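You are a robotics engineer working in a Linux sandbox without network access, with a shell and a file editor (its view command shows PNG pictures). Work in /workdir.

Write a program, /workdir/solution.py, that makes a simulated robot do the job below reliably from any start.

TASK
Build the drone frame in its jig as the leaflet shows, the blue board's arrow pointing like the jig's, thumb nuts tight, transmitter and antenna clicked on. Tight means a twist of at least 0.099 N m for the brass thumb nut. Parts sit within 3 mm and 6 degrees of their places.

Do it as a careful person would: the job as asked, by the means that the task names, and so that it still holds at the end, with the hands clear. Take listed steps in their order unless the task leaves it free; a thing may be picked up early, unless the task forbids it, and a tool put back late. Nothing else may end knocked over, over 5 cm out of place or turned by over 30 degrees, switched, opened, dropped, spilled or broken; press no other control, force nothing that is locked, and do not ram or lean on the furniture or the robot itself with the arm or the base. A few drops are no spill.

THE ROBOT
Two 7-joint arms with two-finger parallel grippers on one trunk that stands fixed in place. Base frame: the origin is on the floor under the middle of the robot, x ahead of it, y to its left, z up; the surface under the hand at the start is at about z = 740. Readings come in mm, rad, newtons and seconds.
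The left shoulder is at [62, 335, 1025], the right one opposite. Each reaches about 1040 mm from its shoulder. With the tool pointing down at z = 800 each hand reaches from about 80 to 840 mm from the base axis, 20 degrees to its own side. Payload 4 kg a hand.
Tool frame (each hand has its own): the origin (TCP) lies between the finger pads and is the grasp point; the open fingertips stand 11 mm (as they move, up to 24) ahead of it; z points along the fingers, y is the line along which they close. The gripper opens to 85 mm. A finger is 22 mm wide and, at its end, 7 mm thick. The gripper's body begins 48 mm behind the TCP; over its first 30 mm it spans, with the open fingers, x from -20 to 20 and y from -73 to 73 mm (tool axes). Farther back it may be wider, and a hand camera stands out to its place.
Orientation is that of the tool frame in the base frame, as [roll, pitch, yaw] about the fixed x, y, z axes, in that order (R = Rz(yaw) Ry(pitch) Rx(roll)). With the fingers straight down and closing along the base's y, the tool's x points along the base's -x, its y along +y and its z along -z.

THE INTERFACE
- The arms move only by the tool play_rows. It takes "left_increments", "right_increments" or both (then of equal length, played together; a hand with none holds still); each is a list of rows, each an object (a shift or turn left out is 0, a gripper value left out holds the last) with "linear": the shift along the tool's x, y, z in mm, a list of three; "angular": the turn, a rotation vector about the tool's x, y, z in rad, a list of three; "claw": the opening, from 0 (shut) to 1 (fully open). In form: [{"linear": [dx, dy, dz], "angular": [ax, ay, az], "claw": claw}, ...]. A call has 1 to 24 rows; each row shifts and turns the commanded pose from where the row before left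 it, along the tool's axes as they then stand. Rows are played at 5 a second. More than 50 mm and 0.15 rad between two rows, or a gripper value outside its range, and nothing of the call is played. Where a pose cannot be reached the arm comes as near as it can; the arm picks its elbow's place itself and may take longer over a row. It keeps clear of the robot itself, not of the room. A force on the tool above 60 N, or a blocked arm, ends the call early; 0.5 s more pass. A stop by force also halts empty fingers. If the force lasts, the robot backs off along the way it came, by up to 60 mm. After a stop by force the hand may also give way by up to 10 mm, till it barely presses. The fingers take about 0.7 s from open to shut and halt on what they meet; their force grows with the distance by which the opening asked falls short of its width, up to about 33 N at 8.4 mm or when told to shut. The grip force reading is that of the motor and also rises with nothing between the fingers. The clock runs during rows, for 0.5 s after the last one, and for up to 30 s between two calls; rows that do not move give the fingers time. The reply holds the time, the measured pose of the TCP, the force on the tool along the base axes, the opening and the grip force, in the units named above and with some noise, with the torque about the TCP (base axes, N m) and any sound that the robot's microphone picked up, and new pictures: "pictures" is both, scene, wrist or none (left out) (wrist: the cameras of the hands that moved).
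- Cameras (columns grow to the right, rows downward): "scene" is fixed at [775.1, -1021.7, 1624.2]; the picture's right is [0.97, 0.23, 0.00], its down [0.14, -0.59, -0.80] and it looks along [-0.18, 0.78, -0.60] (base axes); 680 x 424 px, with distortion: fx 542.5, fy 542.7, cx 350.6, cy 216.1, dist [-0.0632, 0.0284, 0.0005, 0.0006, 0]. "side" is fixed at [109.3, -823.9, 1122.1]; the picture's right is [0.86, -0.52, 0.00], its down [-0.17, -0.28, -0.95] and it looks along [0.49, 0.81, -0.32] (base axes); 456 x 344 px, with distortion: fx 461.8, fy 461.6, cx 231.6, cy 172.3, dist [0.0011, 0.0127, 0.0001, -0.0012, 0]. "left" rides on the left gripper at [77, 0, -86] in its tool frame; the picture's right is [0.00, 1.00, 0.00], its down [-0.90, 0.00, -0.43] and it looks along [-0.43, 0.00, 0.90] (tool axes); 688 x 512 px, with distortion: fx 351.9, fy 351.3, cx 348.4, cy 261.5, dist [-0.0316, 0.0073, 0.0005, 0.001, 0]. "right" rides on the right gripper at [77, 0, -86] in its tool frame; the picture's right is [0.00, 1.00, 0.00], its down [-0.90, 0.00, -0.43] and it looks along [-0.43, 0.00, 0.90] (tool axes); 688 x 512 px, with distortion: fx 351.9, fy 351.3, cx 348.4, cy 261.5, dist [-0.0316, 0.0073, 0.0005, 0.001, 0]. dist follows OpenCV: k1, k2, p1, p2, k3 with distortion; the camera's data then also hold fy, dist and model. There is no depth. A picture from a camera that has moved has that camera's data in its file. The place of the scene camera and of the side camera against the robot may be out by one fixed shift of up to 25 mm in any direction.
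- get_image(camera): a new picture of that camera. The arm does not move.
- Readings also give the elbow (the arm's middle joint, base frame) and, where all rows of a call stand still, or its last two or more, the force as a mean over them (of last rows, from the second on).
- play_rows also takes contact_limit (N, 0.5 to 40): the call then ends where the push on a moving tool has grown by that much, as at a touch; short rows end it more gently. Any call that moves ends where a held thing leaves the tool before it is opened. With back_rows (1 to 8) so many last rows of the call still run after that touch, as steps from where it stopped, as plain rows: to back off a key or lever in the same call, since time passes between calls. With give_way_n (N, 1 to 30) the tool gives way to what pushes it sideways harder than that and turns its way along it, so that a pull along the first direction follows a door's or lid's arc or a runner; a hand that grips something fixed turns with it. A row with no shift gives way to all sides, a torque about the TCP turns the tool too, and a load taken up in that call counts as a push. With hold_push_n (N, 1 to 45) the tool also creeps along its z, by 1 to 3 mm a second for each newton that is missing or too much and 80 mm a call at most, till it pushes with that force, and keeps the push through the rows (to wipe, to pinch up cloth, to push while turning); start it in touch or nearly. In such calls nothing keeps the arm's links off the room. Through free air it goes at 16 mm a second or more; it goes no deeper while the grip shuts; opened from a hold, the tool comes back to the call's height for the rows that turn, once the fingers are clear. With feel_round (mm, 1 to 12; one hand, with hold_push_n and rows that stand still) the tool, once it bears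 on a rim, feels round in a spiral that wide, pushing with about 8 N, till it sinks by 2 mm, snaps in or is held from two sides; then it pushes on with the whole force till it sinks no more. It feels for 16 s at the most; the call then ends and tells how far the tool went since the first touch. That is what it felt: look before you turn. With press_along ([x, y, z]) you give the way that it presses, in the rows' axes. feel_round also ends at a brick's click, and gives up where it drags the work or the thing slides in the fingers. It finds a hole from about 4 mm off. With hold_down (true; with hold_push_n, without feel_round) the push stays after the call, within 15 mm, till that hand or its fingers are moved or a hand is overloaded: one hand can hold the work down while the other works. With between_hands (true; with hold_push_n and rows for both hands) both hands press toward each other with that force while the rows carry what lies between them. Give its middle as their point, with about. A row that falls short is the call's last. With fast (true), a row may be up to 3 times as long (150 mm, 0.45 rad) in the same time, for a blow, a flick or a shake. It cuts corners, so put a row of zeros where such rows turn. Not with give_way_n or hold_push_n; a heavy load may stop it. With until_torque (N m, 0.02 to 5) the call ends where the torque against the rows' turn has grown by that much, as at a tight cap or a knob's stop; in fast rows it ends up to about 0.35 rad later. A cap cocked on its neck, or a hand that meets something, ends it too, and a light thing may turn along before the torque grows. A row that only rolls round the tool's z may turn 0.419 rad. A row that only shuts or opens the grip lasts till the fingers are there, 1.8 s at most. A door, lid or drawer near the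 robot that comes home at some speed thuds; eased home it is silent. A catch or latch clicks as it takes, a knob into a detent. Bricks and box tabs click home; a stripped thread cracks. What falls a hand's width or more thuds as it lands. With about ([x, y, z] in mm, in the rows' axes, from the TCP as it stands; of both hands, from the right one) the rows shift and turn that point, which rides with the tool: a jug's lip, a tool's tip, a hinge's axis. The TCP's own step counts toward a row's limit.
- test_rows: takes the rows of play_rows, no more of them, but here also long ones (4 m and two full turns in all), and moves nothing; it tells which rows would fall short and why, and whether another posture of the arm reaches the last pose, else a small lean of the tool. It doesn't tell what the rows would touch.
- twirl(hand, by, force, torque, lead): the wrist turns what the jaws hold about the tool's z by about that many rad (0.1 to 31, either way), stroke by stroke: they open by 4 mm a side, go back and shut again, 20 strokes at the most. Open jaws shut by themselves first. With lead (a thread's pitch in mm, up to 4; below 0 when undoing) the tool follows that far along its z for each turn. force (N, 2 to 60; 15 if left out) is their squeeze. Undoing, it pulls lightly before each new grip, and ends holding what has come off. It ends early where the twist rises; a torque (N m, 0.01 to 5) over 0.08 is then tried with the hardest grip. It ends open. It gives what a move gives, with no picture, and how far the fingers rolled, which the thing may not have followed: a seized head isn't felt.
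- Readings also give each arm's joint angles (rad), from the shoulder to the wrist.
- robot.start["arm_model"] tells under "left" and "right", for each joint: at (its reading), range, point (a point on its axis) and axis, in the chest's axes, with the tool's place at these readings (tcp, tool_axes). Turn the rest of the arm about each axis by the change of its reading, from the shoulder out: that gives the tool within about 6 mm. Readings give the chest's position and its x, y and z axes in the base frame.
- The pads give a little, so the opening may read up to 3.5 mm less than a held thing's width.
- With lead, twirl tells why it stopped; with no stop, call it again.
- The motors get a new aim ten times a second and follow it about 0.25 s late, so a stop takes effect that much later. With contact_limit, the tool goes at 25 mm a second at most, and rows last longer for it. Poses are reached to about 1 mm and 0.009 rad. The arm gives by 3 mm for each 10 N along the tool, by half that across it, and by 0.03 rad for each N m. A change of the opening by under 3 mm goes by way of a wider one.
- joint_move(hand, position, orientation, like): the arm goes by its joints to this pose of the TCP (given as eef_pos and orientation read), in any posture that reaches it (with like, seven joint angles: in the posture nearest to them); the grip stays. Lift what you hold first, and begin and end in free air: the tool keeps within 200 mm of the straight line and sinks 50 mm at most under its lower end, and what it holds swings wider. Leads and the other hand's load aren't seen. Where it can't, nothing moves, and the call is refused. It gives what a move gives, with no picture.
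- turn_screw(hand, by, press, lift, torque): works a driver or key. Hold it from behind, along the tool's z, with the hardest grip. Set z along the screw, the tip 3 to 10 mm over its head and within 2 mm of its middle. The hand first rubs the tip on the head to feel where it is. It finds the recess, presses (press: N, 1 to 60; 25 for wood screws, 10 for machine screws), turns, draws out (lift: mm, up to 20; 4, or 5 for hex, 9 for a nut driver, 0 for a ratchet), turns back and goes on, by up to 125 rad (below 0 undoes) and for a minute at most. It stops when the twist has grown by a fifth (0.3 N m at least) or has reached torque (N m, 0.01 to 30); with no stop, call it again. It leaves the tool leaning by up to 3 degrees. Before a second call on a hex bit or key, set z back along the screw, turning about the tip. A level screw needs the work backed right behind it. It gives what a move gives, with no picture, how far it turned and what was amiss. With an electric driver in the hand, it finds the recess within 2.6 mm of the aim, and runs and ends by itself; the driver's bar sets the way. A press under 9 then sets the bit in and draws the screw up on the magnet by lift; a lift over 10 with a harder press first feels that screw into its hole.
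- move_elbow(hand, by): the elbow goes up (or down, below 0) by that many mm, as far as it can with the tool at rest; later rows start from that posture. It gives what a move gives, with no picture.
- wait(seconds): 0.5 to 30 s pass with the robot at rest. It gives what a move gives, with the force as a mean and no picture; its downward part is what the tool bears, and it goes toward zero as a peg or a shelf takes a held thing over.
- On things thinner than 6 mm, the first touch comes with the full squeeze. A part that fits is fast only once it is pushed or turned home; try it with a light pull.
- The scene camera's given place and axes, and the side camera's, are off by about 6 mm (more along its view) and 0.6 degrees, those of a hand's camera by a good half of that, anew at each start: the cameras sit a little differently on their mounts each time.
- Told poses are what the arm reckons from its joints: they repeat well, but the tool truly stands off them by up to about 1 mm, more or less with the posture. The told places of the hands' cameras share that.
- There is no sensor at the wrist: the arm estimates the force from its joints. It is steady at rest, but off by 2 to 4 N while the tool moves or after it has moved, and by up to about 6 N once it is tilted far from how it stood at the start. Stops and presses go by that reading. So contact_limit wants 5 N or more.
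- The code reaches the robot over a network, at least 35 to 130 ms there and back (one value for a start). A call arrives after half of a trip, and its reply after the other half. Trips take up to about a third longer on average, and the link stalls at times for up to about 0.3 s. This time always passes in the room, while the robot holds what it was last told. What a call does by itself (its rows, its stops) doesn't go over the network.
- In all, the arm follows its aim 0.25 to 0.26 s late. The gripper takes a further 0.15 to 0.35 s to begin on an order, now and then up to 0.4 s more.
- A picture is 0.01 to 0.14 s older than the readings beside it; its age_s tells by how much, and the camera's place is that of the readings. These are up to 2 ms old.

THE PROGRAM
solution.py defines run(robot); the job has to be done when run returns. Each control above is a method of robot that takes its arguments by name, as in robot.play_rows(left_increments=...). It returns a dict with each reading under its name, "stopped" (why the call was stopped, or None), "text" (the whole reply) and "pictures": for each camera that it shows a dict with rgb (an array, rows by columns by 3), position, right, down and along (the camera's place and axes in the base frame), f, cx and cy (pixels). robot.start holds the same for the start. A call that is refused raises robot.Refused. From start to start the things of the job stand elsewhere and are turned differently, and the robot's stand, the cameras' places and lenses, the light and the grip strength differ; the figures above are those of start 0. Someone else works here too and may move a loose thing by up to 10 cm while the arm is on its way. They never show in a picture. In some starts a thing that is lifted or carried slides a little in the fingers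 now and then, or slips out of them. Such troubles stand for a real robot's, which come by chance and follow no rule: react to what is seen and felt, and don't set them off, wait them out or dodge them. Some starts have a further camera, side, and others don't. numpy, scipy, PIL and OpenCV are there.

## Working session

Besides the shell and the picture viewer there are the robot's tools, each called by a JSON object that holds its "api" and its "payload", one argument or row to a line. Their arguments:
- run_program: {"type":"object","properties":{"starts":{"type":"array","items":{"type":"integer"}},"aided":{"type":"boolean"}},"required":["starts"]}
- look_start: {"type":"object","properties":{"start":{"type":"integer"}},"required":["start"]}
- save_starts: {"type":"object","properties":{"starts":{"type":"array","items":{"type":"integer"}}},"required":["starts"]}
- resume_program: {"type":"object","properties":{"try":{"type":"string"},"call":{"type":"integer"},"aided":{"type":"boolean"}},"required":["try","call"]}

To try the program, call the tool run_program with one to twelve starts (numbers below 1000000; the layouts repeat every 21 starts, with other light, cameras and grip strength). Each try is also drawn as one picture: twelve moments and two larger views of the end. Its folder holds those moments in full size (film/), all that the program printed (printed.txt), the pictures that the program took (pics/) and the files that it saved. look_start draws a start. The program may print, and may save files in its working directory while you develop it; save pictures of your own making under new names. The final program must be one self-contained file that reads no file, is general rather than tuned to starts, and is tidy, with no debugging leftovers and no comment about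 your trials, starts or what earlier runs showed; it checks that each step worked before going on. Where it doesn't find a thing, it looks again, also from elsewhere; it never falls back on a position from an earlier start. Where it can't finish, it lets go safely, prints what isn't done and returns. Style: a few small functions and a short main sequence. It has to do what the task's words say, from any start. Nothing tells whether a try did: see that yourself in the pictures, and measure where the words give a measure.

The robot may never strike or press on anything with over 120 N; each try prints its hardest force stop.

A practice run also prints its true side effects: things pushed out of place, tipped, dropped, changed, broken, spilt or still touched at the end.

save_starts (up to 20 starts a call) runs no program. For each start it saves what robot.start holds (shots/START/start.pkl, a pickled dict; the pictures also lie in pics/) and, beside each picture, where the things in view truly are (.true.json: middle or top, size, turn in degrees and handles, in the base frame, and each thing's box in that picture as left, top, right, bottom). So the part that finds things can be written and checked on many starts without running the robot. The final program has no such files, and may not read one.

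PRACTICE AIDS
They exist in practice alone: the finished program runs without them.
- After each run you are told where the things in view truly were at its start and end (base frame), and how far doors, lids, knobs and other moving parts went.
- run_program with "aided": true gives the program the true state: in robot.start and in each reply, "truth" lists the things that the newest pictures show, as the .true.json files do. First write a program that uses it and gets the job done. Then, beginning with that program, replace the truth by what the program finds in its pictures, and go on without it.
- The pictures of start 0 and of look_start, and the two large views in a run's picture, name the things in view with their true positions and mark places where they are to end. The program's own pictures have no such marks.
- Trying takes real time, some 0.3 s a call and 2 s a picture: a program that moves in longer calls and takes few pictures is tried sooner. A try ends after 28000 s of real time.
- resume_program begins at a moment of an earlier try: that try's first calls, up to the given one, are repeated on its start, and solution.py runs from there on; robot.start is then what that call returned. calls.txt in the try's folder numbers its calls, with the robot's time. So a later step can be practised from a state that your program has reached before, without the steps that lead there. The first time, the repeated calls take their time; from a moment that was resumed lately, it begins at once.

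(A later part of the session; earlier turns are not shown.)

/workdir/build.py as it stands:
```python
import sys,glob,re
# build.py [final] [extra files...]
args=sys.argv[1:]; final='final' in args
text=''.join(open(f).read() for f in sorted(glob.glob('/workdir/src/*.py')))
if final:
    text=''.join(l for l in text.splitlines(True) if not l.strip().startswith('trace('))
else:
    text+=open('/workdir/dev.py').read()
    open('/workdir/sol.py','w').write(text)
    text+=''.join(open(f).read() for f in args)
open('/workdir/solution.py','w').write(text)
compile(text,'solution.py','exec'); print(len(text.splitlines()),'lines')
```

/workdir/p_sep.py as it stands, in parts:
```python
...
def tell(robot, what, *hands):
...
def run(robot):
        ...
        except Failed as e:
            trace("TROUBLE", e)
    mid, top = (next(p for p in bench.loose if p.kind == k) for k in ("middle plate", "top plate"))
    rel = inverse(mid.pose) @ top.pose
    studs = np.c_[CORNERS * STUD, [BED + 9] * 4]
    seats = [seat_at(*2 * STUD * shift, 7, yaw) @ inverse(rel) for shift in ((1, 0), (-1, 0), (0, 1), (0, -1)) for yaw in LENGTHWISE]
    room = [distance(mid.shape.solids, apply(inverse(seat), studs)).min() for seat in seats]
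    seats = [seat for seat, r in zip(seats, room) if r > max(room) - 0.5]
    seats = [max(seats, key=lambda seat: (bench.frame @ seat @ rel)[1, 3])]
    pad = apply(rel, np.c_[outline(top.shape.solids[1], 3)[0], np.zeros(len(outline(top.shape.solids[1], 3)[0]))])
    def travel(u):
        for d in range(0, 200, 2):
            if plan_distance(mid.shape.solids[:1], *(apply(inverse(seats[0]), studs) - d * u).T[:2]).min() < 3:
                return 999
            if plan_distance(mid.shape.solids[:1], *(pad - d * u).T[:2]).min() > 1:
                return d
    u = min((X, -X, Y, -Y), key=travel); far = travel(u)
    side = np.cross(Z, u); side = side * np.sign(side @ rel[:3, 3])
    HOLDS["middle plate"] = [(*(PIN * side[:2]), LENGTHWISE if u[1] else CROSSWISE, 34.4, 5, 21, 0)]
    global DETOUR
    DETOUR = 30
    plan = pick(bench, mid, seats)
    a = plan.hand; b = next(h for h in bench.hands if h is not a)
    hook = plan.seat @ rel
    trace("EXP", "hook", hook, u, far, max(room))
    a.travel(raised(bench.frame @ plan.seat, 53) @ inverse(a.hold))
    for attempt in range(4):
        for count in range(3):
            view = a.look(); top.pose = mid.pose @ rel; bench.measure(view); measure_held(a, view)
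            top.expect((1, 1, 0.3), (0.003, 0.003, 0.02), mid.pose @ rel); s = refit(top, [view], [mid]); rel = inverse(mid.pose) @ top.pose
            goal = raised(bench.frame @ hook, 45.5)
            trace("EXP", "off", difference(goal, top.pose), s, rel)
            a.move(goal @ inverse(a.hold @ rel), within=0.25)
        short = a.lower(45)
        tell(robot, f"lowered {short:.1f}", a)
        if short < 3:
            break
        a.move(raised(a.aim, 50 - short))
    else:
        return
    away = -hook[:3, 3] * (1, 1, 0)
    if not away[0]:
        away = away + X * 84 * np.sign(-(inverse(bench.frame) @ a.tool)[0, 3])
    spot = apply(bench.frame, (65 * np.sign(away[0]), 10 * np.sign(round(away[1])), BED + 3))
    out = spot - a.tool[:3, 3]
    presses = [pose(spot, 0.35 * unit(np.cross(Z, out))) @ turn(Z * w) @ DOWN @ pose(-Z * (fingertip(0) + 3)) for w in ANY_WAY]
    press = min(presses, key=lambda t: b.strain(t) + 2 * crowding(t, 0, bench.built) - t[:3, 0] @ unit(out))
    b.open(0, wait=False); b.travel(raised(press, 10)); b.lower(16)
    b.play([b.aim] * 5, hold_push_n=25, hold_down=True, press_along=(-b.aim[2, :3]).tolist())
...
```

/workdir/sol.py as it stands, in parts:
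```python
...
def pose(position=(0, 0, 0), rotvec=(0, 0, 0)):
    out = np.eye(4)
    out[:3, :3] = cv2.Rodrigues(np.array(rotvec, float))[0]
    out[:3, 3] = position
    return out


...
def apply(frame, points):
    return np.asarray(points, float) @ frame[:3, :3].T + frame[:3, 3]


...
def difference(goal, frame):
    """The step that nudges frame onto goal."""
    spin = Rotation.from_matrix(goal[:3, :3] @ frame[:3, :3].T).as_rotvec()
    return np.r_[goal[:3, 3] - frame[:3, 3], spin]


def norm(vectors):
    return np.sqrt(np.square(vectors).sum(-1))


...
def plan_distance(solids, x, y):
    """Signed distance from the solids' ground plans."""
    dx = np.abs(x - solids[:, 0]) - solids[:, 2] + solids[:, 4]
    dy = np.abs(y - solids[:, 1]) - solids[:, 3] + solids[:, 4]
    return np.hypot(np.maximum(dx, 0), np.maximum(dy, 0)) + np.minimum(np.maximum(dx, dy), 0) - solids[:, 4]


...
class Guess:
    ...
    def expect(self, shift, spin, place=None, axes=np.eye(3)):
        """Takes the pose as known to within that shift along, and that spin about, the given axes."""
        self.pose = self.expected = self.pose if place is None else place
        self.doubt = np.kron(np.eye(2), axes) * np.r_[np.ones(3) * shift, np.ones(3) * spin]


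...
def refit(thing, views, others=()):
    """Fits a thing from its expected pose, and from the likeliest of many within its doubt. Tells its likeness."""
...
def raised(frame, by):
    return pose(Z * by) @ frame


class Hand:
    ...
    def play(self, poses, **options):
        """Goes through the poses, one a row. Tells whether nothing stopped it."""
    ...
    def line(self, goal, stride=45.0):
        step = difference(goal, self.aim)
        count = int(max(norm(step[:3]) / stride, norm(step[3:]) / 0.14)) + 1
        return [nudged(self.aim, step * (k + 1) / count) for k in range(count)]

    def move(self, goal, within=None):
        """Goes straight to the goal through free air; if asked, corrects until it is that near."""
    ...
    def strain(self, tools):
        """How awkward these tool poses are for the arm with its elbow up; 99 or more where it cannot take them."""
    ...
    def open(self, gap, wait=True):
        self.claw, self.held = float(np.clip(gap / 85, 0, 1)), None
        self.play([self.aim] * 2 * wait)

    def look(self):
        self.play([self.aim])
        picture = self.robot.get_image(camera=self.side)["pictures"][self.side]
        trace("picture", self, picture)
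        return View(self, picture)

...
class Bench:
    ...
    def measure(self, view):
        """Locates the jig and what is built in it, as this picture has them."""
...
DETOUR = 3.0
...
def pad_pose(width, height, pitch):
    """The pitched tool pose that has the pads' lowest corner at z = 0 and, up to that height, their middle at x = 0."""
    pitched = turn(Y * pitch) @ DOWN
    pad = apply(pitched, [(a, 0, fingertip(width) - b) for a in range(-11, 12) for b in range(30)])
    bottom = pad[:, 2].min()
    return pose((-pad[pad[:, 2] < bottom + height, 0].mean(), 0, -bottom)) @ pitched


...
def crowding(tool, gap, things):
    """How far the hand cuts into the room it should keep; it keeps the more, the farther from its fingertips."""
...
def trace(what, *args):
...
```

{"api": "run_program", "payload": {
  "starts": [149,154,165,157],
  "aided": true
}}

```text
start 149: the program ran to its end; ended at 268 s after 212 calls; force stops 0; side effects: fr bottom is still touched; fr mid is still touched; picture: runs/022_start149/film.png
truly, at the start (base frame, mm): bottom plate middle [452.0, 237.0, 770.0], turned 2.0 degrees; middle plate middle [677.0, 336.0, 764.0], turned -163.0 degrees; top plate middle [722.0, 372.0, 754.0], turned -91.0 degrees; orange motor arm middle [606.0, -320.0, 757.0], turned -180.0 degrees; orange motor arm middle [463.0, 103.0, 757.0], turned 91.0 degrees; silver motor arm middle [611.0, -119.0, 757.0], turned -94.0 degrees; silver motor arm middle [788.0, -167.0, 757.0], turned -6.0 degrees; purple spacer middle [526.0, -270.0, 755.0], turned 9.0 degrees; purple spacer middle [616.0, -232.0, 763.0], turned -147.0 degrees; purple spacer middle [336.0, -163.0, 755.0], turned 170.0 degrees; purple spacer middle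 [669.0, -55.0, 755.0], turned 61.0 degrees; red speed controller middle [460.0, 493.0, 754.0], turned -89.0 degrees; blue flight controller middle [722.0, 474.0, 744.0], turned -157.0 degrees; orange camera middle [371.0, 389.0, 750.0], turned 101.0 degrees; brass thumb nut middle [445.0, -26.0, 745.0], turned -102.0 degrees; brass thumb nut middle [421.0, -86.0, 745.0], turned 153.0 degrees
truly, at the end (base frame, mm): bottom plate middle [638.0, 101.0, 789.0], turned 90.0 degrees; middle plate middle [677.0, 225.0, 788.0], turned 21.0 degrees; top plate middle [636.0, 185.0, 774.0], turned 92.0 degrees; orange motor arm middle [606.0, -320.0, 757.0], turned -180.0 degrees; orange motor arm middle [463.0, 103.0, 757.0], turned 91.0 degrees; silver motor arm middle [611.0, -119.0, 757.0], turned -94.0 degrees; silver motor arm middle [788.0, -167.0, 757.0], turned -6.0 degrees; purple spacer middle [526.0, -270.0, 755.0], turned 9.0 degrees; purple spacer middle [616.0, -232.0, 763.0], turned -147.0 degrees; purple spacer middle [336.0, -163.0, 755.0], turned 170.0 degrees; purple spacer middle [669.0, -55.0, 755.0], turned 61.0 degrees; red speed controller middle [460.0, 493.0, 754.0], turned -89.0 degrees; blue flight controller middle [722.0, 474.0, 744.0], turned -157.0 degrees; orange camera middle [371.0, 389.0, 750.0], turned 101.0 degrees; brass thumb nut middle [445.0, -26.0, 745.0], turned -102.0 degrees; brass thumb nut middle [421.0, -86.0, 745.0], turned 153.0 degrees

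start 154: the program crashed; ended at 81 s after 60 calls; force stops 0; side effects: fr mid is still touched; picture: runs/022_start154/film.png
truly, at the start (base frame, mm): bottom plate middle [455.0, 236.0, 765.0], turned 84.0 degrees; middle plate middle [724.0, 339.0, 764.0], turned -18.0 degrees; top plate middle [764.0, 332.0, 754.0], turned -103.0 degrees; orange motor arm middle [352.0, -297.0, 757.0], turned 54.0 degrees; orange motor arm middle [653.0, -112.0, 757.0], turned -45.0 degrees; silver motor arm middle [694.0, -377.0, 757.0], turned 20.0 degrees; silver motor arm middle [426.0, -1.0, 757.0], turned 141.0 degrees; purple spacer middle [720.0, -304.0, 763.0], turned 3.0 degrees; purple spacer middle [582.0, -339.0, 755.0], turned -134.0 degrees; purple spacer middle [496.0, -131.0, 755.0], turned 89.0 degrees; purple spacer middle [447.0, -213.0, 755.0], turned 162.0 degrees; red speed controller middle [523.0, 498.0, 754.0], turned -113.0 degrees; blue flight controller middle [722.0, 233.0, 749.0], turned -165.0 degrees; orange camera middle [838.0, 484.0, 750.0], turned -7.0 degrees; brass thumb nut middle [488.0, -340.0, 745.0], turned 120.0 degrees; brass thumb nut middle [733.0, -215.0, 747.0], turned 43.0 degrees
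truly, at the end (base frame, mm): bottom plate middle [638.0, 101.0, 789.0], turned 90.0 degrees; middle plate middle [725.0, 339.0, 765.0], turned -18.0 degrees; top plate middle [764.0, 332.0, 754.0], turned -103.0 degrees; orange motor arm middle [352.0, -297.0, 757.0], turned 54.0 degrees; orange motor arm middle [653.0, -112.0, 757.0], turned -45.0 degrees; silver motor arm middle [694.0, -377.0, 757.0], turned 20.0 degrees; silver motor arm middle [426.0, -1.0, 757.0], turned 141.0 degrees; purple spacer middle [720.0, -304.0, 763.0], turned 3.0 degrees; purple spacer middle [582.0, -339.0, 755.0], turned -134.0 degrees; purple spacer middle [496.0, -131.0, 755.0], turned 89.0 degrees; purple spacer middle [447.0, -213.0, 755.0], turned 162.0 degrees; red speed controller middle [523.0, 498.0, 754.0], turned -113.0 degrees; blue flight controller middle [471.0, 50.0, 744.0], turned 180.0 degrees; orange camera middle [838.0, 484.0, 750.0], turned -7.0 degrees; brass thumb nut middle [488.0, -340.0, 745.0], turned 120.0 degrees; brass thumb nut middle [781.0, -45.0, 745.0], turned 25.0 degrees
Traceback (most recent call last):
  File "solution.py", line 1609, in run
    hook = plan.seat @ rel
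           ~~~~~~~~~~^~~~~
ValueError: matmul: Input operand 0 does not have enough dimensions (has 0, gufunc core with signature (n?,k),(k,m?)->(n?,m?) requires 1)

start 165: the program crashed; ended at 145 s after 107 calls; force stops 1, the hardest at 89 N; side effects: fr mid is still touched; picture: runs/022_start165/film.png
truly, at the start (base frame, mm): bottom plate middle [495.0, 96.0, 765.0], turned -91.0 degrees; middle plate middle [761.0, 112.0, 765.0], turned 98.0 degrees; top plate middle [747.0, 156.0, 754.0], turned -94.0 degrees; orange motor arm middle [412.0, -66.0, 757.0], turned 6.0 degrees; orange motor arm middle [668.0, -297.0, 757.0], turned -86.0 degrees; silver motor arm middle [580.0, -286.0, 757.0], turned -51.0 degrees; silver motor arm middle [772.0, -297.0, 757.0], turned -78.0 degrees; purple spacer middle [448.0, -416.0, 755.0], turned -151.0 degrees; purple spacer middle [769.0, -475.0, 763.0], turned 117.0 degrees; purple spacer middle [712.0, -360.0, 755.0], turned -108.0 degrees; purple spacer middle [508.0, -276.0, 755.0], turned -84.0 degrees; red speed controller middle [496.0, 365.0, 754.0], turned -102.0 degrees; blue flight controller middle [461.0, 259.0, 744.0], turned -36.0 degrees; orange camera middle [833.0, 299.0, 750.0], turned 106.0 degrees; brass thumb nut middle [582.0, -520.0, 745.0], turned 162.0 degrees; brass thumb nut middle [742.0, -168.0, 754.0], turned -154.0 degrees
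truly, at the end (base frame, mm): bottom plate middle [637.0, -49.0, 789.0], turned -90.0 degrees; middle plate middle [579.0, -6.0, 780.0], turned -79.0 degrees; top plate middle [595.0, -49.0, 769.0], turned 90.0 degrees; orange motor arm middle [412.0, -66.0, 757.0], turned 6.0 degrees; orange motor arm middle [668.0, -297.0, 757.0], turned -86.0 degrees; silver motor arm middle [580.0, -286.0, 757.0], turned -51.0 degrees; silver motor arm middle [772.0, -297.0, 757.0], turned -78.0 degrees; purple spacer middle [448.0, -416.0, 755.0], turned -151.0 degrees; purple spacer middle [769.0, -475.0, 763.0], turned 117.0 degrees; purple spacer middle [712.0, -360.0, 755.0], turned -108.0 degrees; purple spacer middle [508.0, -276.0, 755.0], turned -84.0 degrees; red speed controller middle [496.0, 365.0, 754.0], turned -102.0 degrees; blue flight controller middle [461.0, 259.0, 744.0], turned -36.0 degrees; orange camera middle [833.0, 299.0, 750.0], turned 106.0 degrees; brass thumb nut middle [582.0, -520.0, 745.0], turned 162.0 degrees; brass thumb nut middle [421.0, 50.0, 745.0], turned -68.0 degrees
Traceback (most recent call last):
  File "solution.py", line 1633, in run
    b.open(0, wait=False); b.travel(raised(press, 10)); b.lower(16)
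                           ~~~~~~~~^^^^^^^^^^^^^^^^^^^
  File "solution.py", line 870, in travel
    raise Failed(f"the {self.side} arm does not get there")
<run_path>.Failed: the right arm does not get there

start 157: the program ran to its end; ended at 109 s after 81 calls; force stops 0; side effects: fr bottom is still touched; fr mid is still touched; picture: runs/022_start157/film.png
truly, at the start (base frame, mm): bottom plate middle [389.0, 275.0, 777.0], turned -158.0 degrees; middle plate middle [585.0, 260.0, 765.0], turned -164.0 degrees; top plate middle [599.0, 308.0, 754.0], turned -81.0 degrees; orange motor arm middle [392.0, 35.0, 757.0], turned 114.0 degrees; orange motor arm middle [464.0, -179.0, 757.0], turned 0.0 degrees; silver motor arm middle [692.0, -157.0, 757.0], turned -52.0 degrees; silver motor arm middle [865.0, -249.0, 757.0], turned -153.0 degrees; purple spacer middle [635.0, -292.0, 763.0], turned -154.0 degrees; purple spacer middle [556.0, -174.0, 755.0], turned 149.0 degrees; purple spacer middle [479.0, -9.0, 755.0], turned 59.0 degrees; purple spacer middle [731.0, -416.0, 755.0], turned 135.0 degrees; red speed controller middle [589.0, 423.0, 754.0], turned -98.0 degrees; blue flight controller middle [983.0, 415.0, 744.0], turned 124.0 degrees; orange camera middle [812.0, 335.0, 750.0], turned -102.0 degrees; brass thumb nut middle [618.0, -125.0, 745.0], turned 90.0 degrees; brass thumb nut middle [771.0, -308.0, 745.0], turned 44.0 degrees
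truly, at the end (base frame, mm): bottom plate middle [638.0, 51.0, 789.0], turned -90.0 degrees; middle plate middle [656.0, 181.0, 784.0], turned 9.0 degrees; top plate middle [636.0, 135.0, 774.0], turned 92.0 degrees; orange motor arm middle [392.0, 35.0, 757.0], turned 114.0 degrees; orange motor arm middle [464.0, -179.0, 757.0], turned 0.0 degrees; silver motor arm middle [692.0, -157.0, 757.0], turned -52.0 degrees; silver motor arm middle [865.0, -249.0, 757.0], turned -153.0 degrees; purple spacer middle [635.0, -292.0, 763.0], turned -154.0 degrees; purple spacer middle [556.0, -174.0, 755.0], turned 149.0 degrees; purple spacer middle [479.0, -9.0, 755.0], turned 59.0 degrees; purple spacer middle [731.0, -416.0, 755.0], turned 135.0 degrees; red speed controller middle [589.0, 423.0, 754.0], turned -98.0 degrees; blue flight controller middle [983.0, 415.0, 744.0], turned 124.0 degrees; orange camera middle [812.0, 335.0, 750.0], turned -102.0 degrees; brass thumb nut middle [618.0, -125.0, 745.0], turned 90.0 degrees; brass thumb nut middle [771.0, -308.0, 745.0], turned 44.0 degrees
```

```bash
cd /workdir && W=125 ./ex 022 | grep -v " off "
```

```text
== runs/022_start149
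24.8 TROUBLE the fingers do not get round the transmitter
52.7 TROUBLE the transmitter slipped out of the fingers
81.2 TROUBLE the fingers do not get round the transmitter
139.9 TROUBLE the bottom plate slipped out of the fingers
217.8 hook [-84.00 0.00 31.00 y-180.0 t0,0] [0,1,0] 38 29.77
247.8 lowered -1.4 rel [-54,-23,-11] yaw 72 tilt 1,1 foot 771,770 F[-1.6,-1.1,-2] T[0.18,-0.11,-0.09] g34.0
256.1 pressed rel [-53,-22,-11] yaw 72 tilt 0,1 foot 772,771 F[-11.9,-5.4,25.6] T[-0.41,0.02,0.06] g0.0 F[-0.1,-1.7,-2.3] T[0
258.0 pull 8 went 2 rel [-53,-23,-11] yaw 71 tilt 1,1 foot 772,770 F[2.3,-8,-2.7] T[-0.04,0.1,0.15] g34.0 F[-11.7,-4.2,25.3] 
259.9 pull 16 went 5 rel [-54,-22,-11] yaw 71 tilt 2,2 foot 771,769 F[4.1,-15.2,-4.2] T[-0.06,-0.01,0.06] g34.0 F[-11.9,-4.4,
261.8 pull 24 went 6 rel [-54,-22,-12] yaw 72 tilt 3,3 foot 770,768 F[7.2,-23.4,-5.6] T[-0.11,-0.11,-0.03] g34.0 F[-11.6,-4.4
263.6 pull 32 went 7 rel [-53,-23,-12] yaw 72 tilt 4,5 foot 769,768 F[12.6,-31.7,-6.3] T[-0.13,-0.08,-0.15] g34.0 F[-11.7,-3.
265.5 pull 40 went 8 rel [-53,-22,-14] yaw 71 tilt 5,6 foot 769,768 F[14.9,-39.2,-6.8] T[-0.37,-0.07,-0.19] g34.0 F[-11.8,-3.
267.9 pull 48 went 7 rel [-53,-23,-14] yaw 71 tilt 6,6 foot 769,767 F[4.4,-4.1,-4.3] T[0.22,0.2,-0.34] g34.0 F[-11.8,-4.2,25.
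== runs/022_start154
== runs/022_start157
66.1 hook [-84.00 0.00 31.00 y180.0 t-0,0] [0,1,0] 16 53.38
90.6 lowered -0.2 rel [-27,-41,-11] yaw 83 tilt 1,0 foot 772,771 F[-0.5,0.5,0.5] T[-0.06,-0.11,0.12] g34.1
99.3 pressed rel [-27,-42,-11] yaw 83 tilt 2,1 foot 773,771 F[-9.2,-6.1,24] T[0.22,0.32,0.17] g0.0 F[1,1.2,-0.2] T[-0.04,-0.1
101.1 pull 8 went 1 rel [-27,-42,-12] yaw 83 tilt 1,0 foot 773,771 F[3.4,-7.7,-2.6] T[-0.14,-0.11,0.49] g34.1 F[-9.6,-5.6,23.
102.9 pull 16 went 2 rel [-27,-43,-11] yaw 83 tilt 1,0 foot 772,771 F[5.9,-16.6,-5.1] T[-0.11,-0.25,0.77] g34.1 F[-9.3,-5.4,2
104.7 pull 24 went 3 rel [-27,-42,-11] yaw 83 tilt 1,1 foot 772,770 F[7.2,-24.5,-5.8] T[-0.29,-0.29,0.67] g34.1 F[-8.3,-5.3,2
106.5 pull 32 went 4 rel [-27,-42,-10] yaw 83 tilt 1,2 foot 771,770 F[9.9,-29.5,-6.3] T[-0.37,-0.23,0.36] g34.1 F[-8,-4.8,24.
108.8 pull 40 went 5 rel [-27,-42,-10] yaw 83 tilt 2,3 foot 770,769 F[2.3,-1.1,-1.6] T[-0.02,-0.08,0.14] g34.1 F[-8.7,-5.1,24
== runs/022_start165
112.7 hook [0.00 -42.00 31.00 y-0.0 t-0,-0] [-0,-1,-0] 44 8.59
141.9 lowered 0.6 rel [45,8,-10] yaw 169 tilt 0,1 foot 773,771 F[0.3,0.2,-1.3] T[0.01,0.16,0.02] g34.0
```

```bash
cd /workdir; for s in 149 157; do grep '\. l' runs/022_start$s/log.txt | tail -2 | cut -c1-480; done; grep -E "stopped|reach" runs/022_start165/log.txt | tail -3 | cut -c1-480; grep -E "plan <middle" runs/022_start154/log.txt | cut -c1-200; grep -hE "stopped in" runs/018_start*/log.txt | sed -E 's/.*stopped in row [0-9]+ \((left|right) hand\)//; s/[-0-9.]+/N/g' | cut -c1-200 | sort | uniq -c | sort -rn | head -20
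```

```text
  265.5    . l 6  [661.60 220.60 803.80 y-163.4 l-3.2,-1.5] e(5.58 -34.75 2.73 -2.43 -1.52 -1.51) g34.0 F[14.9, -39.2, -6.8] q[-0.1, 1.0, -0.5, 1.2, 0.4, 1.0, 2.4]  
  267.9    . l 6  [662.40 220.20 804.30 y-164.1 l-3.8,-2.1] e(8.87 -42.75 3.23 -3.01 -2.16 -2.21) g34.0 F[4.4, -4.1, -4.3] q[-0.1, 1.0, -0.5, 1.2, 0.4, 1.0, 2.4] stopped in row 6 (left hand): the arm was blocked; the commanded pose is now the measured one {'stops so far': 1, 'stopped in row 6 (left hand)': 'the arm was blocked; the commanded pose is now the measured one'}
  106.5    . l 6  [645.50 179.50 802.50 y6.2 l-1.8,11.0] e(0.57 -29.37 -0.55 -2.26 -0.75 -0.29) g34.1 F[9.9, -29.5, -6.3] q[0.3, 1.1, 0.2, 0.9, -0.3, 1.4, -0.2]  
  108.8    . l 6  [644.30 179.20 802.00 y6.6 l-3.2,11.1] e(0.27 -37.61 -1.05 -3.57 -0.67 0.20) g34.1 F[2.3, -1.1, -1.6] q[0.3, 1.1, 0.2, 0.9, -0.3, 1.4, -0.2] stopped in row 6 (left hand): the arm was blocked; the commanded pose is now the measured one {'stops so far': 1, 'stopped in row 6 (left hand)': 'the arm was blocked; the commanded pose is now the measured one'}
   34.5    . r 8 {'contact_limit': 6} [420.50 -0.30 766.90 y44.9 l-0.1,-0.2] e(0.14 -0.15 4.28 -0.02 -0.23 -0.06) g16.0 F[-0.1, 0.3, 0.1] q[0.7, 0.8, -0.0, 1.7, 0.1, 0.7, -0.0] stopped in row 7 (right hand): the force on the tool changed by as much as was asked; the commanded pose now lies on the row's line, as far along as the tool got {'stopped in row 7 (right hand)': "the force on the tool changed by as much as was asked; the commanded pose now lies on the row's line, as f
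   59.2    . r 8 {'contact_limit': 6} [420.70 51.00 767.60 y44.8 l-0.1,0.0] e(0.40 0.45 4.17 -0.04 -0.04 -0.16) g14.8 F[1.0, -0.8, 0.1] q[0.8, 0.8, -0.0, 1.6, 0.0, 0.8, -0.0] stopped in row 8 (right hand): the force on the tool changed by as much as was asked; the commanded pose now lies on the row's line, as far along as the tool got {'stopped in row 8 (right hand)': "the force on the tool changed by as much as was asked; the commanded pose now lies on the row's line, as far
  145.3    . r 14  [665.70 -129.40 899.90 y23.0 l18.8,10.8] e(11.74 -6.51 97.57 2.63 -1.11 0.08) g8.0 F[2.9, -4.4, 1.7] q[0.2, 1.0, 0.0, 0.7, -0.4, 1.5, 0.3] stopped in row 14 (right hand): the force on the tool passed its limit at 89 N (the readings are from after the stop) (hand on the other arm); the commanded pose is now the measured one {'stops so far': '1, the hardest at 89 N', 'stopped in row 14 (right hand)': 'the force on the tool passed its limit at 89 N (the readin
   67.7 plan <middle plate [724.35 338.73 753.44 y-17.8 t0.0,-0.1]> 30.18 left [15.25 0.00 28.44 y0.0 l-0.0,-0.0] False 1
   71.6 plan <middle plate [724.55 338.81 753.03 y-17.8 t0.0,0.0]> 28.90 left [15.25 0.00 28.44 y0.0 l-0.0,-0.0] False 1
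   74.5 plan <middle plate [724.49 338.56 753.32 y-17.9 t-0.0,0.0]> 28.98 left [15.25 0.00 28.44 y0.0 l-0.0,-0.0] False 1
    315 ': "the force on the tool changed by as much as was asked; the commanded pose now lies on the row's line, as far along as the tool got"}
     39 ': 'it sank and bears again, or is held from two sides; the commanded pose is now the measured one'}
      8 ': 'the held thing left the tool; the commanded pose is now the measured one'}
      1 ': 'the force on the tool passed its limit at N N (the readings are from after the stop); the commanded pose is now the measured one'}
```

```bash
cd /workdir
python - <<'E'
s=open('p_sep.py').read()
s=s[:s.index('    away = -hook')]
a=s.index('    def travel(u)'); b=s.index('    global DETOUR')
s=s[:a]+s[b:]
s=s.replace('hook, u, far, max(room)','hook, max(room)').replace('    seats = [max(seats, key=lambda seat: (bench.frame @ seat @ rel)[1, 3])]\n','')
s+='''    a.open(a.gap + 9); a.move(raised(a.aim, 40)); tell(robot, "released", a)
    view = a.look(); bench.measure(view); top.pose = mid.pose @ rel
    mid.expect((2, 2, 8), (0.12, 0.12, 0.03)); trace("EXP", "relocated", refit(mid, [view], bench.things), mid)
    tools = [mid.pose @ pose(Z * 4, Z * k * np.pi / 2) @ pad_pose(27.5, 15, 0) for k in range(4)]
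    tool = min(tools, key=lambda t: a.strain(t) + crowding(t, 27.5, bench.built))
    a.open(27.5); a.travel(tool @ pose(-Z * 25)); a.move(tool @ pose(-Z * 20), within=0.5); a.play(a.line(tool, 3) + [tool], contact_limit=8)
    over = pad[plan_distance(mid.shape.solids[:1], *pad.T[:2]) < 0].mean(0)
    centre, axis, home = apply(mid.pose, over), mid.pose[:3, 2], a.aim
    tell(robot, f"spanner about {over.round()}", a)
    sign = np.sign(np.cross(a.tool[:3, 3] - centre, bench.jig.middle - centre)[2])
    for w in np.arange(0.12, 0.7, 0.05):
        g = pose(centre, sign * w * axis) @ pose(-centre) @ home
        a.play(a.line(g) + [g] * 2); tell(robot, f"twist {w:.2f} went {norm(difference(a.tool, home)[3:]):.2f}", a)
        if a.reply["stopped"] or abs(a.reply[a.side + "_wrist_torque"][2]) > 4:
            trace("EXP", a.reply["stopped"]); break
        a.aim = g
    p = robot.get_image(camera=a.side)["pictures"][a.side]; trace("picture", a, p)
'''
open('p_sep.py','w').write(s)
E
python build.py p_sep.py
```

```text
1632 lines
```

{"api": "run_program", "payload": {
  "starts": [154,165,157],
  "aided": true
}}

```text
start 154: the program ran to its end; ended at 137 s after 124 calls; force stops 0; side effects: fr bottom is still touched; picture: runs/023_start154/film.png
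truly, at the start (base frame, mm): bottom plate middle [455.0, 236.0, 765.0], turned 84.0 degrees; middle plate middle [724.0, 339.0, 764.0], turned -18.0 degrees; top plate middle [764.0, 332.0, 754.0], turned -103.0 degrees; orange motor arm middle [352.0, -297.0, 757.0], turned 54.0 degrees; orange motor arm middle [653.0, -112.0, 757.0], turned -45.0 degrees; silver motor arm middle [694.0, -377.0, 757.0], turned 20.0 degrees; silver motor arm middle [426.0, -1.0, 757.0], turned 141.0 degrees; purple spacer middle [720.0, -304.0, 763.0], turned 3.0 degrees; purple spacer middle [582.0, -339.0, 755.0], turned -134.0 degrees; purple spacer middle [496.0, -131.0, 755.0], turned 89.0 degrees; purple spacer middle [447.0, -213.0, 755.0], turned 162.0 degrees; red speed controller middle [523.0, 498.0, 754.0], turned -113.0 degrees; blue flight controller middle [722.0, 233.0, 749.0], turned -165.0 degrees; orange camera middle [838.0, 484.0, 750.0], turned -7.0 degrees; brass thumb nut middle [488.0, -340.0, 745.0], turned 120.0 degrees; brass thumb nut middle [733.0, -215.0, 747.0], turned 43.0 degrees
truly, at the end (base frame, mm): bottom plate middle [639.0, 101.0, 790.0], turned 90.0 degrees; middle plate middle [599.0, 14.0, 782.0], turned -4.0 degrees; top plate middle [639.0, 17.0, 772.0], turned -89.0 degrees; orange motor arm middle [352.0, -297.0, 757.0], turned 54.0 degrees; orange motor arm middle [653.0, -112.0, 757.0], turned -45.0 degrees; silver motor arm middle [694.0, -377.0, 757.0], turned 20.0 degrees; silver motor arm middle [426.0, -1.0, 757.0], turned 141.0 degrees; purple spacer middle [720.0, -304.0, 763.0], turned 3.0 degrees; purple spacer middle [582.0, -339.0, 755.0], turned -134.0 degrees; purple spacer middle [496.0, -131.0, 755.0],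 turned 89.0 degrees; purple spacer middle [447.0, -213.0, 755.0], turned 162.0 degrees; red speed controller middle [523.0, 498.0, 754.0], turned -113.0 degrees; blue flight controller middle [471.0, 50.0, 744.0], turned -180.0 degrees; orange camera middle [838.0, 484.0, 750.0], turned -7.0 degrees; brass thumb nut middle [488.0, -340.0, 745.0], turned 120.0 degrees; brass thumb nut middle [781.0, -45.0, 745.0], turned 25.0 degrees

start 165: the program ran to its end; ended at 167 s after 134 calls; force stops 0; side effects: fr mid is still touched; picture: runs/023_start165/film.png
truly, at the start (base frame, mm): bottom plate middle [495.0, 96.0, 765.0], turned -91.0 degrees; middle plate middle [761.0, 112.0, 765.0], turned 98.0 degrees; top plate middle [747.0, 156.0, 754.0], turned -94.0 degrees; orange motor arm middle [412.0, -66.0, 757.0], turned 6.0 degrees; orange motor arm middle [668.0, -297.0, 757.0], turned -86.0 degrees; silver motor arm middle [580.0, -286.0, 757.0], turned -51.0 degrees; silver motor arm middle [772.0, -297.0, 757.0], turned -78.0 degrees; purple spacer middle [448.0, -416.0, 755.0], turned -151.0 degrees; purple spacer middle [769.0, -475.0, 763.0], turned 117.0 degrees; purple spacer middle [712.0, -360.0, 755.0], turned -108.0 degrees; purple spacer middle [508.0, -276.0, 755.0], turned -84.0 degrees; red speed controller middle [496.0, 365.0, 754.0], turned -102.0 degrees; blue flight controller middle [461.0, 259.0, 744.0], turned -36.0 degrees; orange camera middle [833.0, 299.0, 750.0], turned 106.0 degrees; brass thumb nut middle [582.0, -520.0, 745.0], turned 162.0 degrees; brass thumb nut middle [742.0, -168.0, 754.0], turned -154.0 degrees
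truly, at the end (base frame, mm): bottom plate middle [638.0, -50.0, 789.0], turned -90.0 degrees; middle plate middle [580.0, -7.0, 780.0], turned -80.0 degrees; top plate middle [596.0, -50.0, 768.0], turned 88.0 degrees; orange motor arm middle [412.0, -66.0, 757.0], turned 6.0 degrees; orange motor arm middle [668.0, -297.0, 757.0], turned -86.0 degrees; silver motor arm middle [580.0, -286.0, 757.0], turned -51.0 degrees; silver motor arm middle [772.0, -297.0, 757.0], turned -78.0 degrees; purple spacer middle [448.0, -416.0, 755.0], turned -151.0 degrees; purple spacer middle [769.0, -475.0, 763.0], turned 117.0 degrees; purple spacer middle [712.0, -360.0, 755.0], turned -108.0 degrees; purple spacer middle [508.0, -276.0, 755.0], turned -84.0 degrees; red speed controller middle [496.0, 365.0, 754.0], turned -102.0 degrees; blue flight controller middle [461.0, 259.0, 744.0], turned -36.0 degrees; orange camera middle [833.0, 299.0, 750.0], turned 106.0 degrees; brass thumb nut middle [582.0, -520.0, 745.0], turned 162.0 degrees; brass thumb nut middle [421.0, 50.0, 745.0], turned -65.0 degrees

start 157: the program crashed; ended at 99 s after 79 calls; force stops 0; side effects: none; picture: runs/023_start157/film.png
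truly, at the start (base frame, mm): bottom plate middle [389.0, 275.0, 777.0], turned -158.0 degrees; middle plate middle [585.0, 260.0, 765.0], turned -164.0 degrees; top plate middle [599.0, 308.0, 754.0], turned -81.0 degrees; orange motor arm middle [392.0, 35.0, 757.0], turned 114.0 degrees; orange motor arm middle [464.0, -179.0, 757.0], turned 0.0 degrees; silver motor arm middle [692.0, -157.0, 757.0], turned -52.0 degrees; silver motor arm middle [865.0, -249.0, 757.0], turned -153.0 degrees; purple spacer middle [635.0, -292.0, 763.0], turned -154.0 degrees; purple spacer middle [556.0, -174.0, 755.0], turned 149.0 degrees; purple spacer middle [479.0, -9.0, 755.0], turned 59.0 degrees; purple spacer middle [731.0, -416.0, 755.0], turned 135.0 degrees; red speed controller middle [589.0, 423.0, 754.0], turned -98.0 degrees; blue flight controller middle [983.0, 415.0, 744.0], turned 124.0 degrees; orange camera middle [812.0, 335.0, 750.0], turned -102.0 degrees; brass thumb nut middle [618.0, -125.0, 745.0], turned 90.0 degrees; brass thumb nut middle [771.0, -308.0, 745.0], turned 44.0 degrees
truly, at the end (base frame, mm): bottom plate middle [638.0, 50.0, 789.0], turned -90.0 degrees; middle plate middle [616.0, -78.0, 770.0], turned -174.0 degrees; top plate middle [638.0, -32.0, 774.0], turned -91.0 degrees; orange motor arm middle [392.0, 35.0, 757.0], turned 114.0 degrees; orange motor arm middle [464.0, -179.0, 757.0], turned 0.0 degrees; silver motor arm middle [692.0, -157.0, 757.0], turned -52.0 degrees; silver motor arm middle [865.0, -249.0, 757.0], turned -153.0 degrees; purple spacer middle [635.0, -292.0, 763.0], turned -154.0 degrees; purple spacer middle [556.0, -174.0, 755.0], turned 149.0 degrees; purple spacer middle [479.0, -9.0, 755.0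], turned 59.0 degrees; purple spacer middle [731.0, -416.0, 755.0], turned 135.0 degrees; red speed controller middle [589.0, 423.0, 754.0], turned -98.0 degrees; blue flight controller middle [983.0, 415.0, 744.0], turned 124.0 degrees; orange camera middle [812.0, 335.0, 750.0], turned -102.0 degrees; brass thumb nut middle [618.0, -125.0, 745.0], turned 90.0 degrees; brass thumb nut middle [771.0, -308.0, 745.0], turned 44.0 degrees
Traceback (most recent call last):
  File "solution.py", line 1621, in run
    a.open(27.5); a.travel(tool @ pose(-Z * 25)); a.move(tool @ pose(-Z * 20), within=0.5); a.play(a.line(tool, 3) + [tool], contact_limit=8)
                                                  ~~~~~~^^^^^^^^^^^^^^^^^^^^^^^^^^^^^^^^^^
  File "solution.py", line 812, in move
    raise Failed(f"the {self.side} arm was stopped")
<run_path>.Failed: the left arm was stopped
```

```bash
cd /workdir && W=125 ./ex 023 | grep -v " off "
```

```text
== runs/023_start154
81.1 hook [84.00 0.00 31.00 y0.0 t0,0] 17.32
109.3 lowered -1.7 rel [40,5,-10] yaw -85 tilt 1,1 foot 770,770 F[0.5,0.5,2] T[-0.04,0.16,0.33] g34.1
111.5 released rel [39,7,-10] yaw -85 tilt 6,6 foot 767,764 F[0.5,0.2,1.4] T[-0.09,-0.02,0.07] g43.7
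112.4 relocated 0.62 <middle plate [598.95 13.48 770.56 y-4.8 t5.9,0.2]>
121.0 spanner about [40. -2. -1.] rel [39,7,-10] yaw -85 tilt 6,6 foot 767,764 F[0.9,-1.9,0.3] T[0.17,0.13,0.07] g27.6
122.2 twist 0.12 went 0.12 rel [39,7,-10] yaw -85 tilt 6,6 foot 767,764 F[3.5,-3.8,1.8] T[0.4,0.38,0.05] g27.6
123.5 twist 0.17 went 0.17 rel [39,7,-10] yaw -85 tilt 6,6 foot 767,764 F[0.7,-1.4,1.7] T[0.13,0.11,0.05] g27.6
124.8 twist 0.22 went 0.22 rel [39,7,-10] yaw -85 tilt 6,6 foot 767,764 F[1.5,-1.3,1.8] T[-0.09,0.28,0.13] g27.6
126.0 twist 0.27 went 0.27 rel [39,7,-10] yaw -85 tilt 6,6 foot 767,764 F[0.1,-1,0.7] T[-0.1,0.07,0.02] g27.6
127.3 twist 0.32 went 0.32 rel [39,7,-10] yaw -85 tilt 6,6 foot 767,764 F[0.6,-2,1.8] T[0.12,0.16,0.16] g27.6
128.6 twist 0.37 went 0.37 rel [39,7,-10] yaw -85 tilt 6,6 foot 767,764 F[0.5,-2.2,2] T[0.1,0.18,0.17] g27.6
129.9 twist 0.42 went 0.42 rel [39,7,-10] yaw -85 tilt 6,6 foot 767,764 F[0.7,-1.9,1.4] T[0.05,0.07,-0.02] g27.6
131.2 twist 0.47 went 0.47 rel [39,7,-10] yaw -85 tilt 6,6 foot 767,764 F[1.3,-1.3,0.7] T[-0.11,0.25,0.04] g27.6
132.5 twist 0.52 went 0.52 rel [40,5,-10] yaw -85 tilt 2,2 foot 770,768 F[-0.9,-2.3,1.4] T[-0.02,-0.09,-0.05] g27.3
133.7 twist 0.57 went 0.57 rel [40,6,-10] yaw -85 tilt 1,2 foot 770,768 F[0.8,-1.5,0.8] T[0.06,0.12,0.04] g27.6
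135.0 twist 0.62 went 0.62 rel [40,6,-10] yaw -85 tilt 1,2 foot 770,768 F[1,0.1,0.4] T[-0.11,0.18,0.1] g27.6
136.3 twist 0.67 went 0.67 rel [40,6,-10] yaw -85 tilt 3,3 foot 769,767 F[-1.3,-1.3,-0.4] T[-0.08,0.13,0.1] g27.3
== runs/023_start157
63.9 hook [84.00 0.00 31.00 y-0.0 t0,-0] 53.38
91.0 lowered -2.1 rel [-28,-42,-11] yaw 83 tilt 1,1 foot 769,769 F[0.2,-0.2,-0.3] T[0.11,-0.25,0.1] g34.1
93.4 released rel [-27,-43,4] yaw 83 tilt 19,20 foot 750,753 F[-0.6,0.7,-0.8] T[-0.07,-0.21,0.1] g43.7
94.2 relocated 0.55 <middle plate [615.80 -74.64 758.95 y-173.5 t18.6,2]>
== runs/023_start165
115.6 hook [0.00 -42.00 31.00 y-0.0 t-0,-0] 8.59
143.6 lowered -1.1 rel [45,8,-11] yaw 168 tilt 1,1 foot 771,770 F[1.2,0.6,0.4] T[-0.02,0.32,0.07] g34.0
145.6 released rel [45,8,-10] yaw 169 tilt 1,2 foot 766,765 F[0.6,1.4,-0.6] T[-0.06,0.1,0.02] g43.5
146.3 relocated 0.77 <middle plate [578.88 -6.04 767.80 y-78.9 t0.5,-1.8]>
158.2 spanner about [47.  6. -1.] rel [45,8,-10] yaw 169 tilt 1,2 foot 766,765 F[0.4,0,-0.1] T[-0.15,0.18,-0.05] g27.5
159.4 twist 0.12 went 0.12 rel [45,8,-11] yaw 168 tilt 2,2 foot 766,765 F[-3.8,0.4,0.8] T[0.12,0.43,0] g27.5
160.6 twist 0.17 went 0.17 rel [45,8,-11] yaw 168 tilt 1,2 foot 766,765 F[-10.6,0.3,2.9] T[0.24,0.12,0.02] g28.0
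161.8 twist 0.22 went 0.20 rel [45,8,-11] yaw 169 tilt 1,2 foot 766,765 F[-14.3,1.3,3.3] T[0.21,0.25,0.89] g28.5
163.7 twist 0.27 went 0.22 rel [45,8,-11] yaw 168 tilt 1,1 foot 767,765 F[-19.3,0.9,6] T[-0.09,0.2,1.73] g28.5
164.9 twist 0.32 went 0.24 rel [45,8,-11] yaw 168 tilt 1,1 foot 767,766 F[-24.7,3,9.4] T[-0.13,0.14,2.67] g28.8
166.1 twist 0.37 went 0.26 rel [45,8,-11] yaw 168 tilt 1,1 foot 767,766 F[-27.8,4.2,9.9] T[-0.26,0.41,3.66] g29.2
167.3 twist 0.42 went 0.28 rel [45,8,-12] yaw 168 tilt 1,0 foot 767,766 F[-31.9,4.3,10.1] T[-0.31,0.51,4.48] g29.5
167.3 None
```

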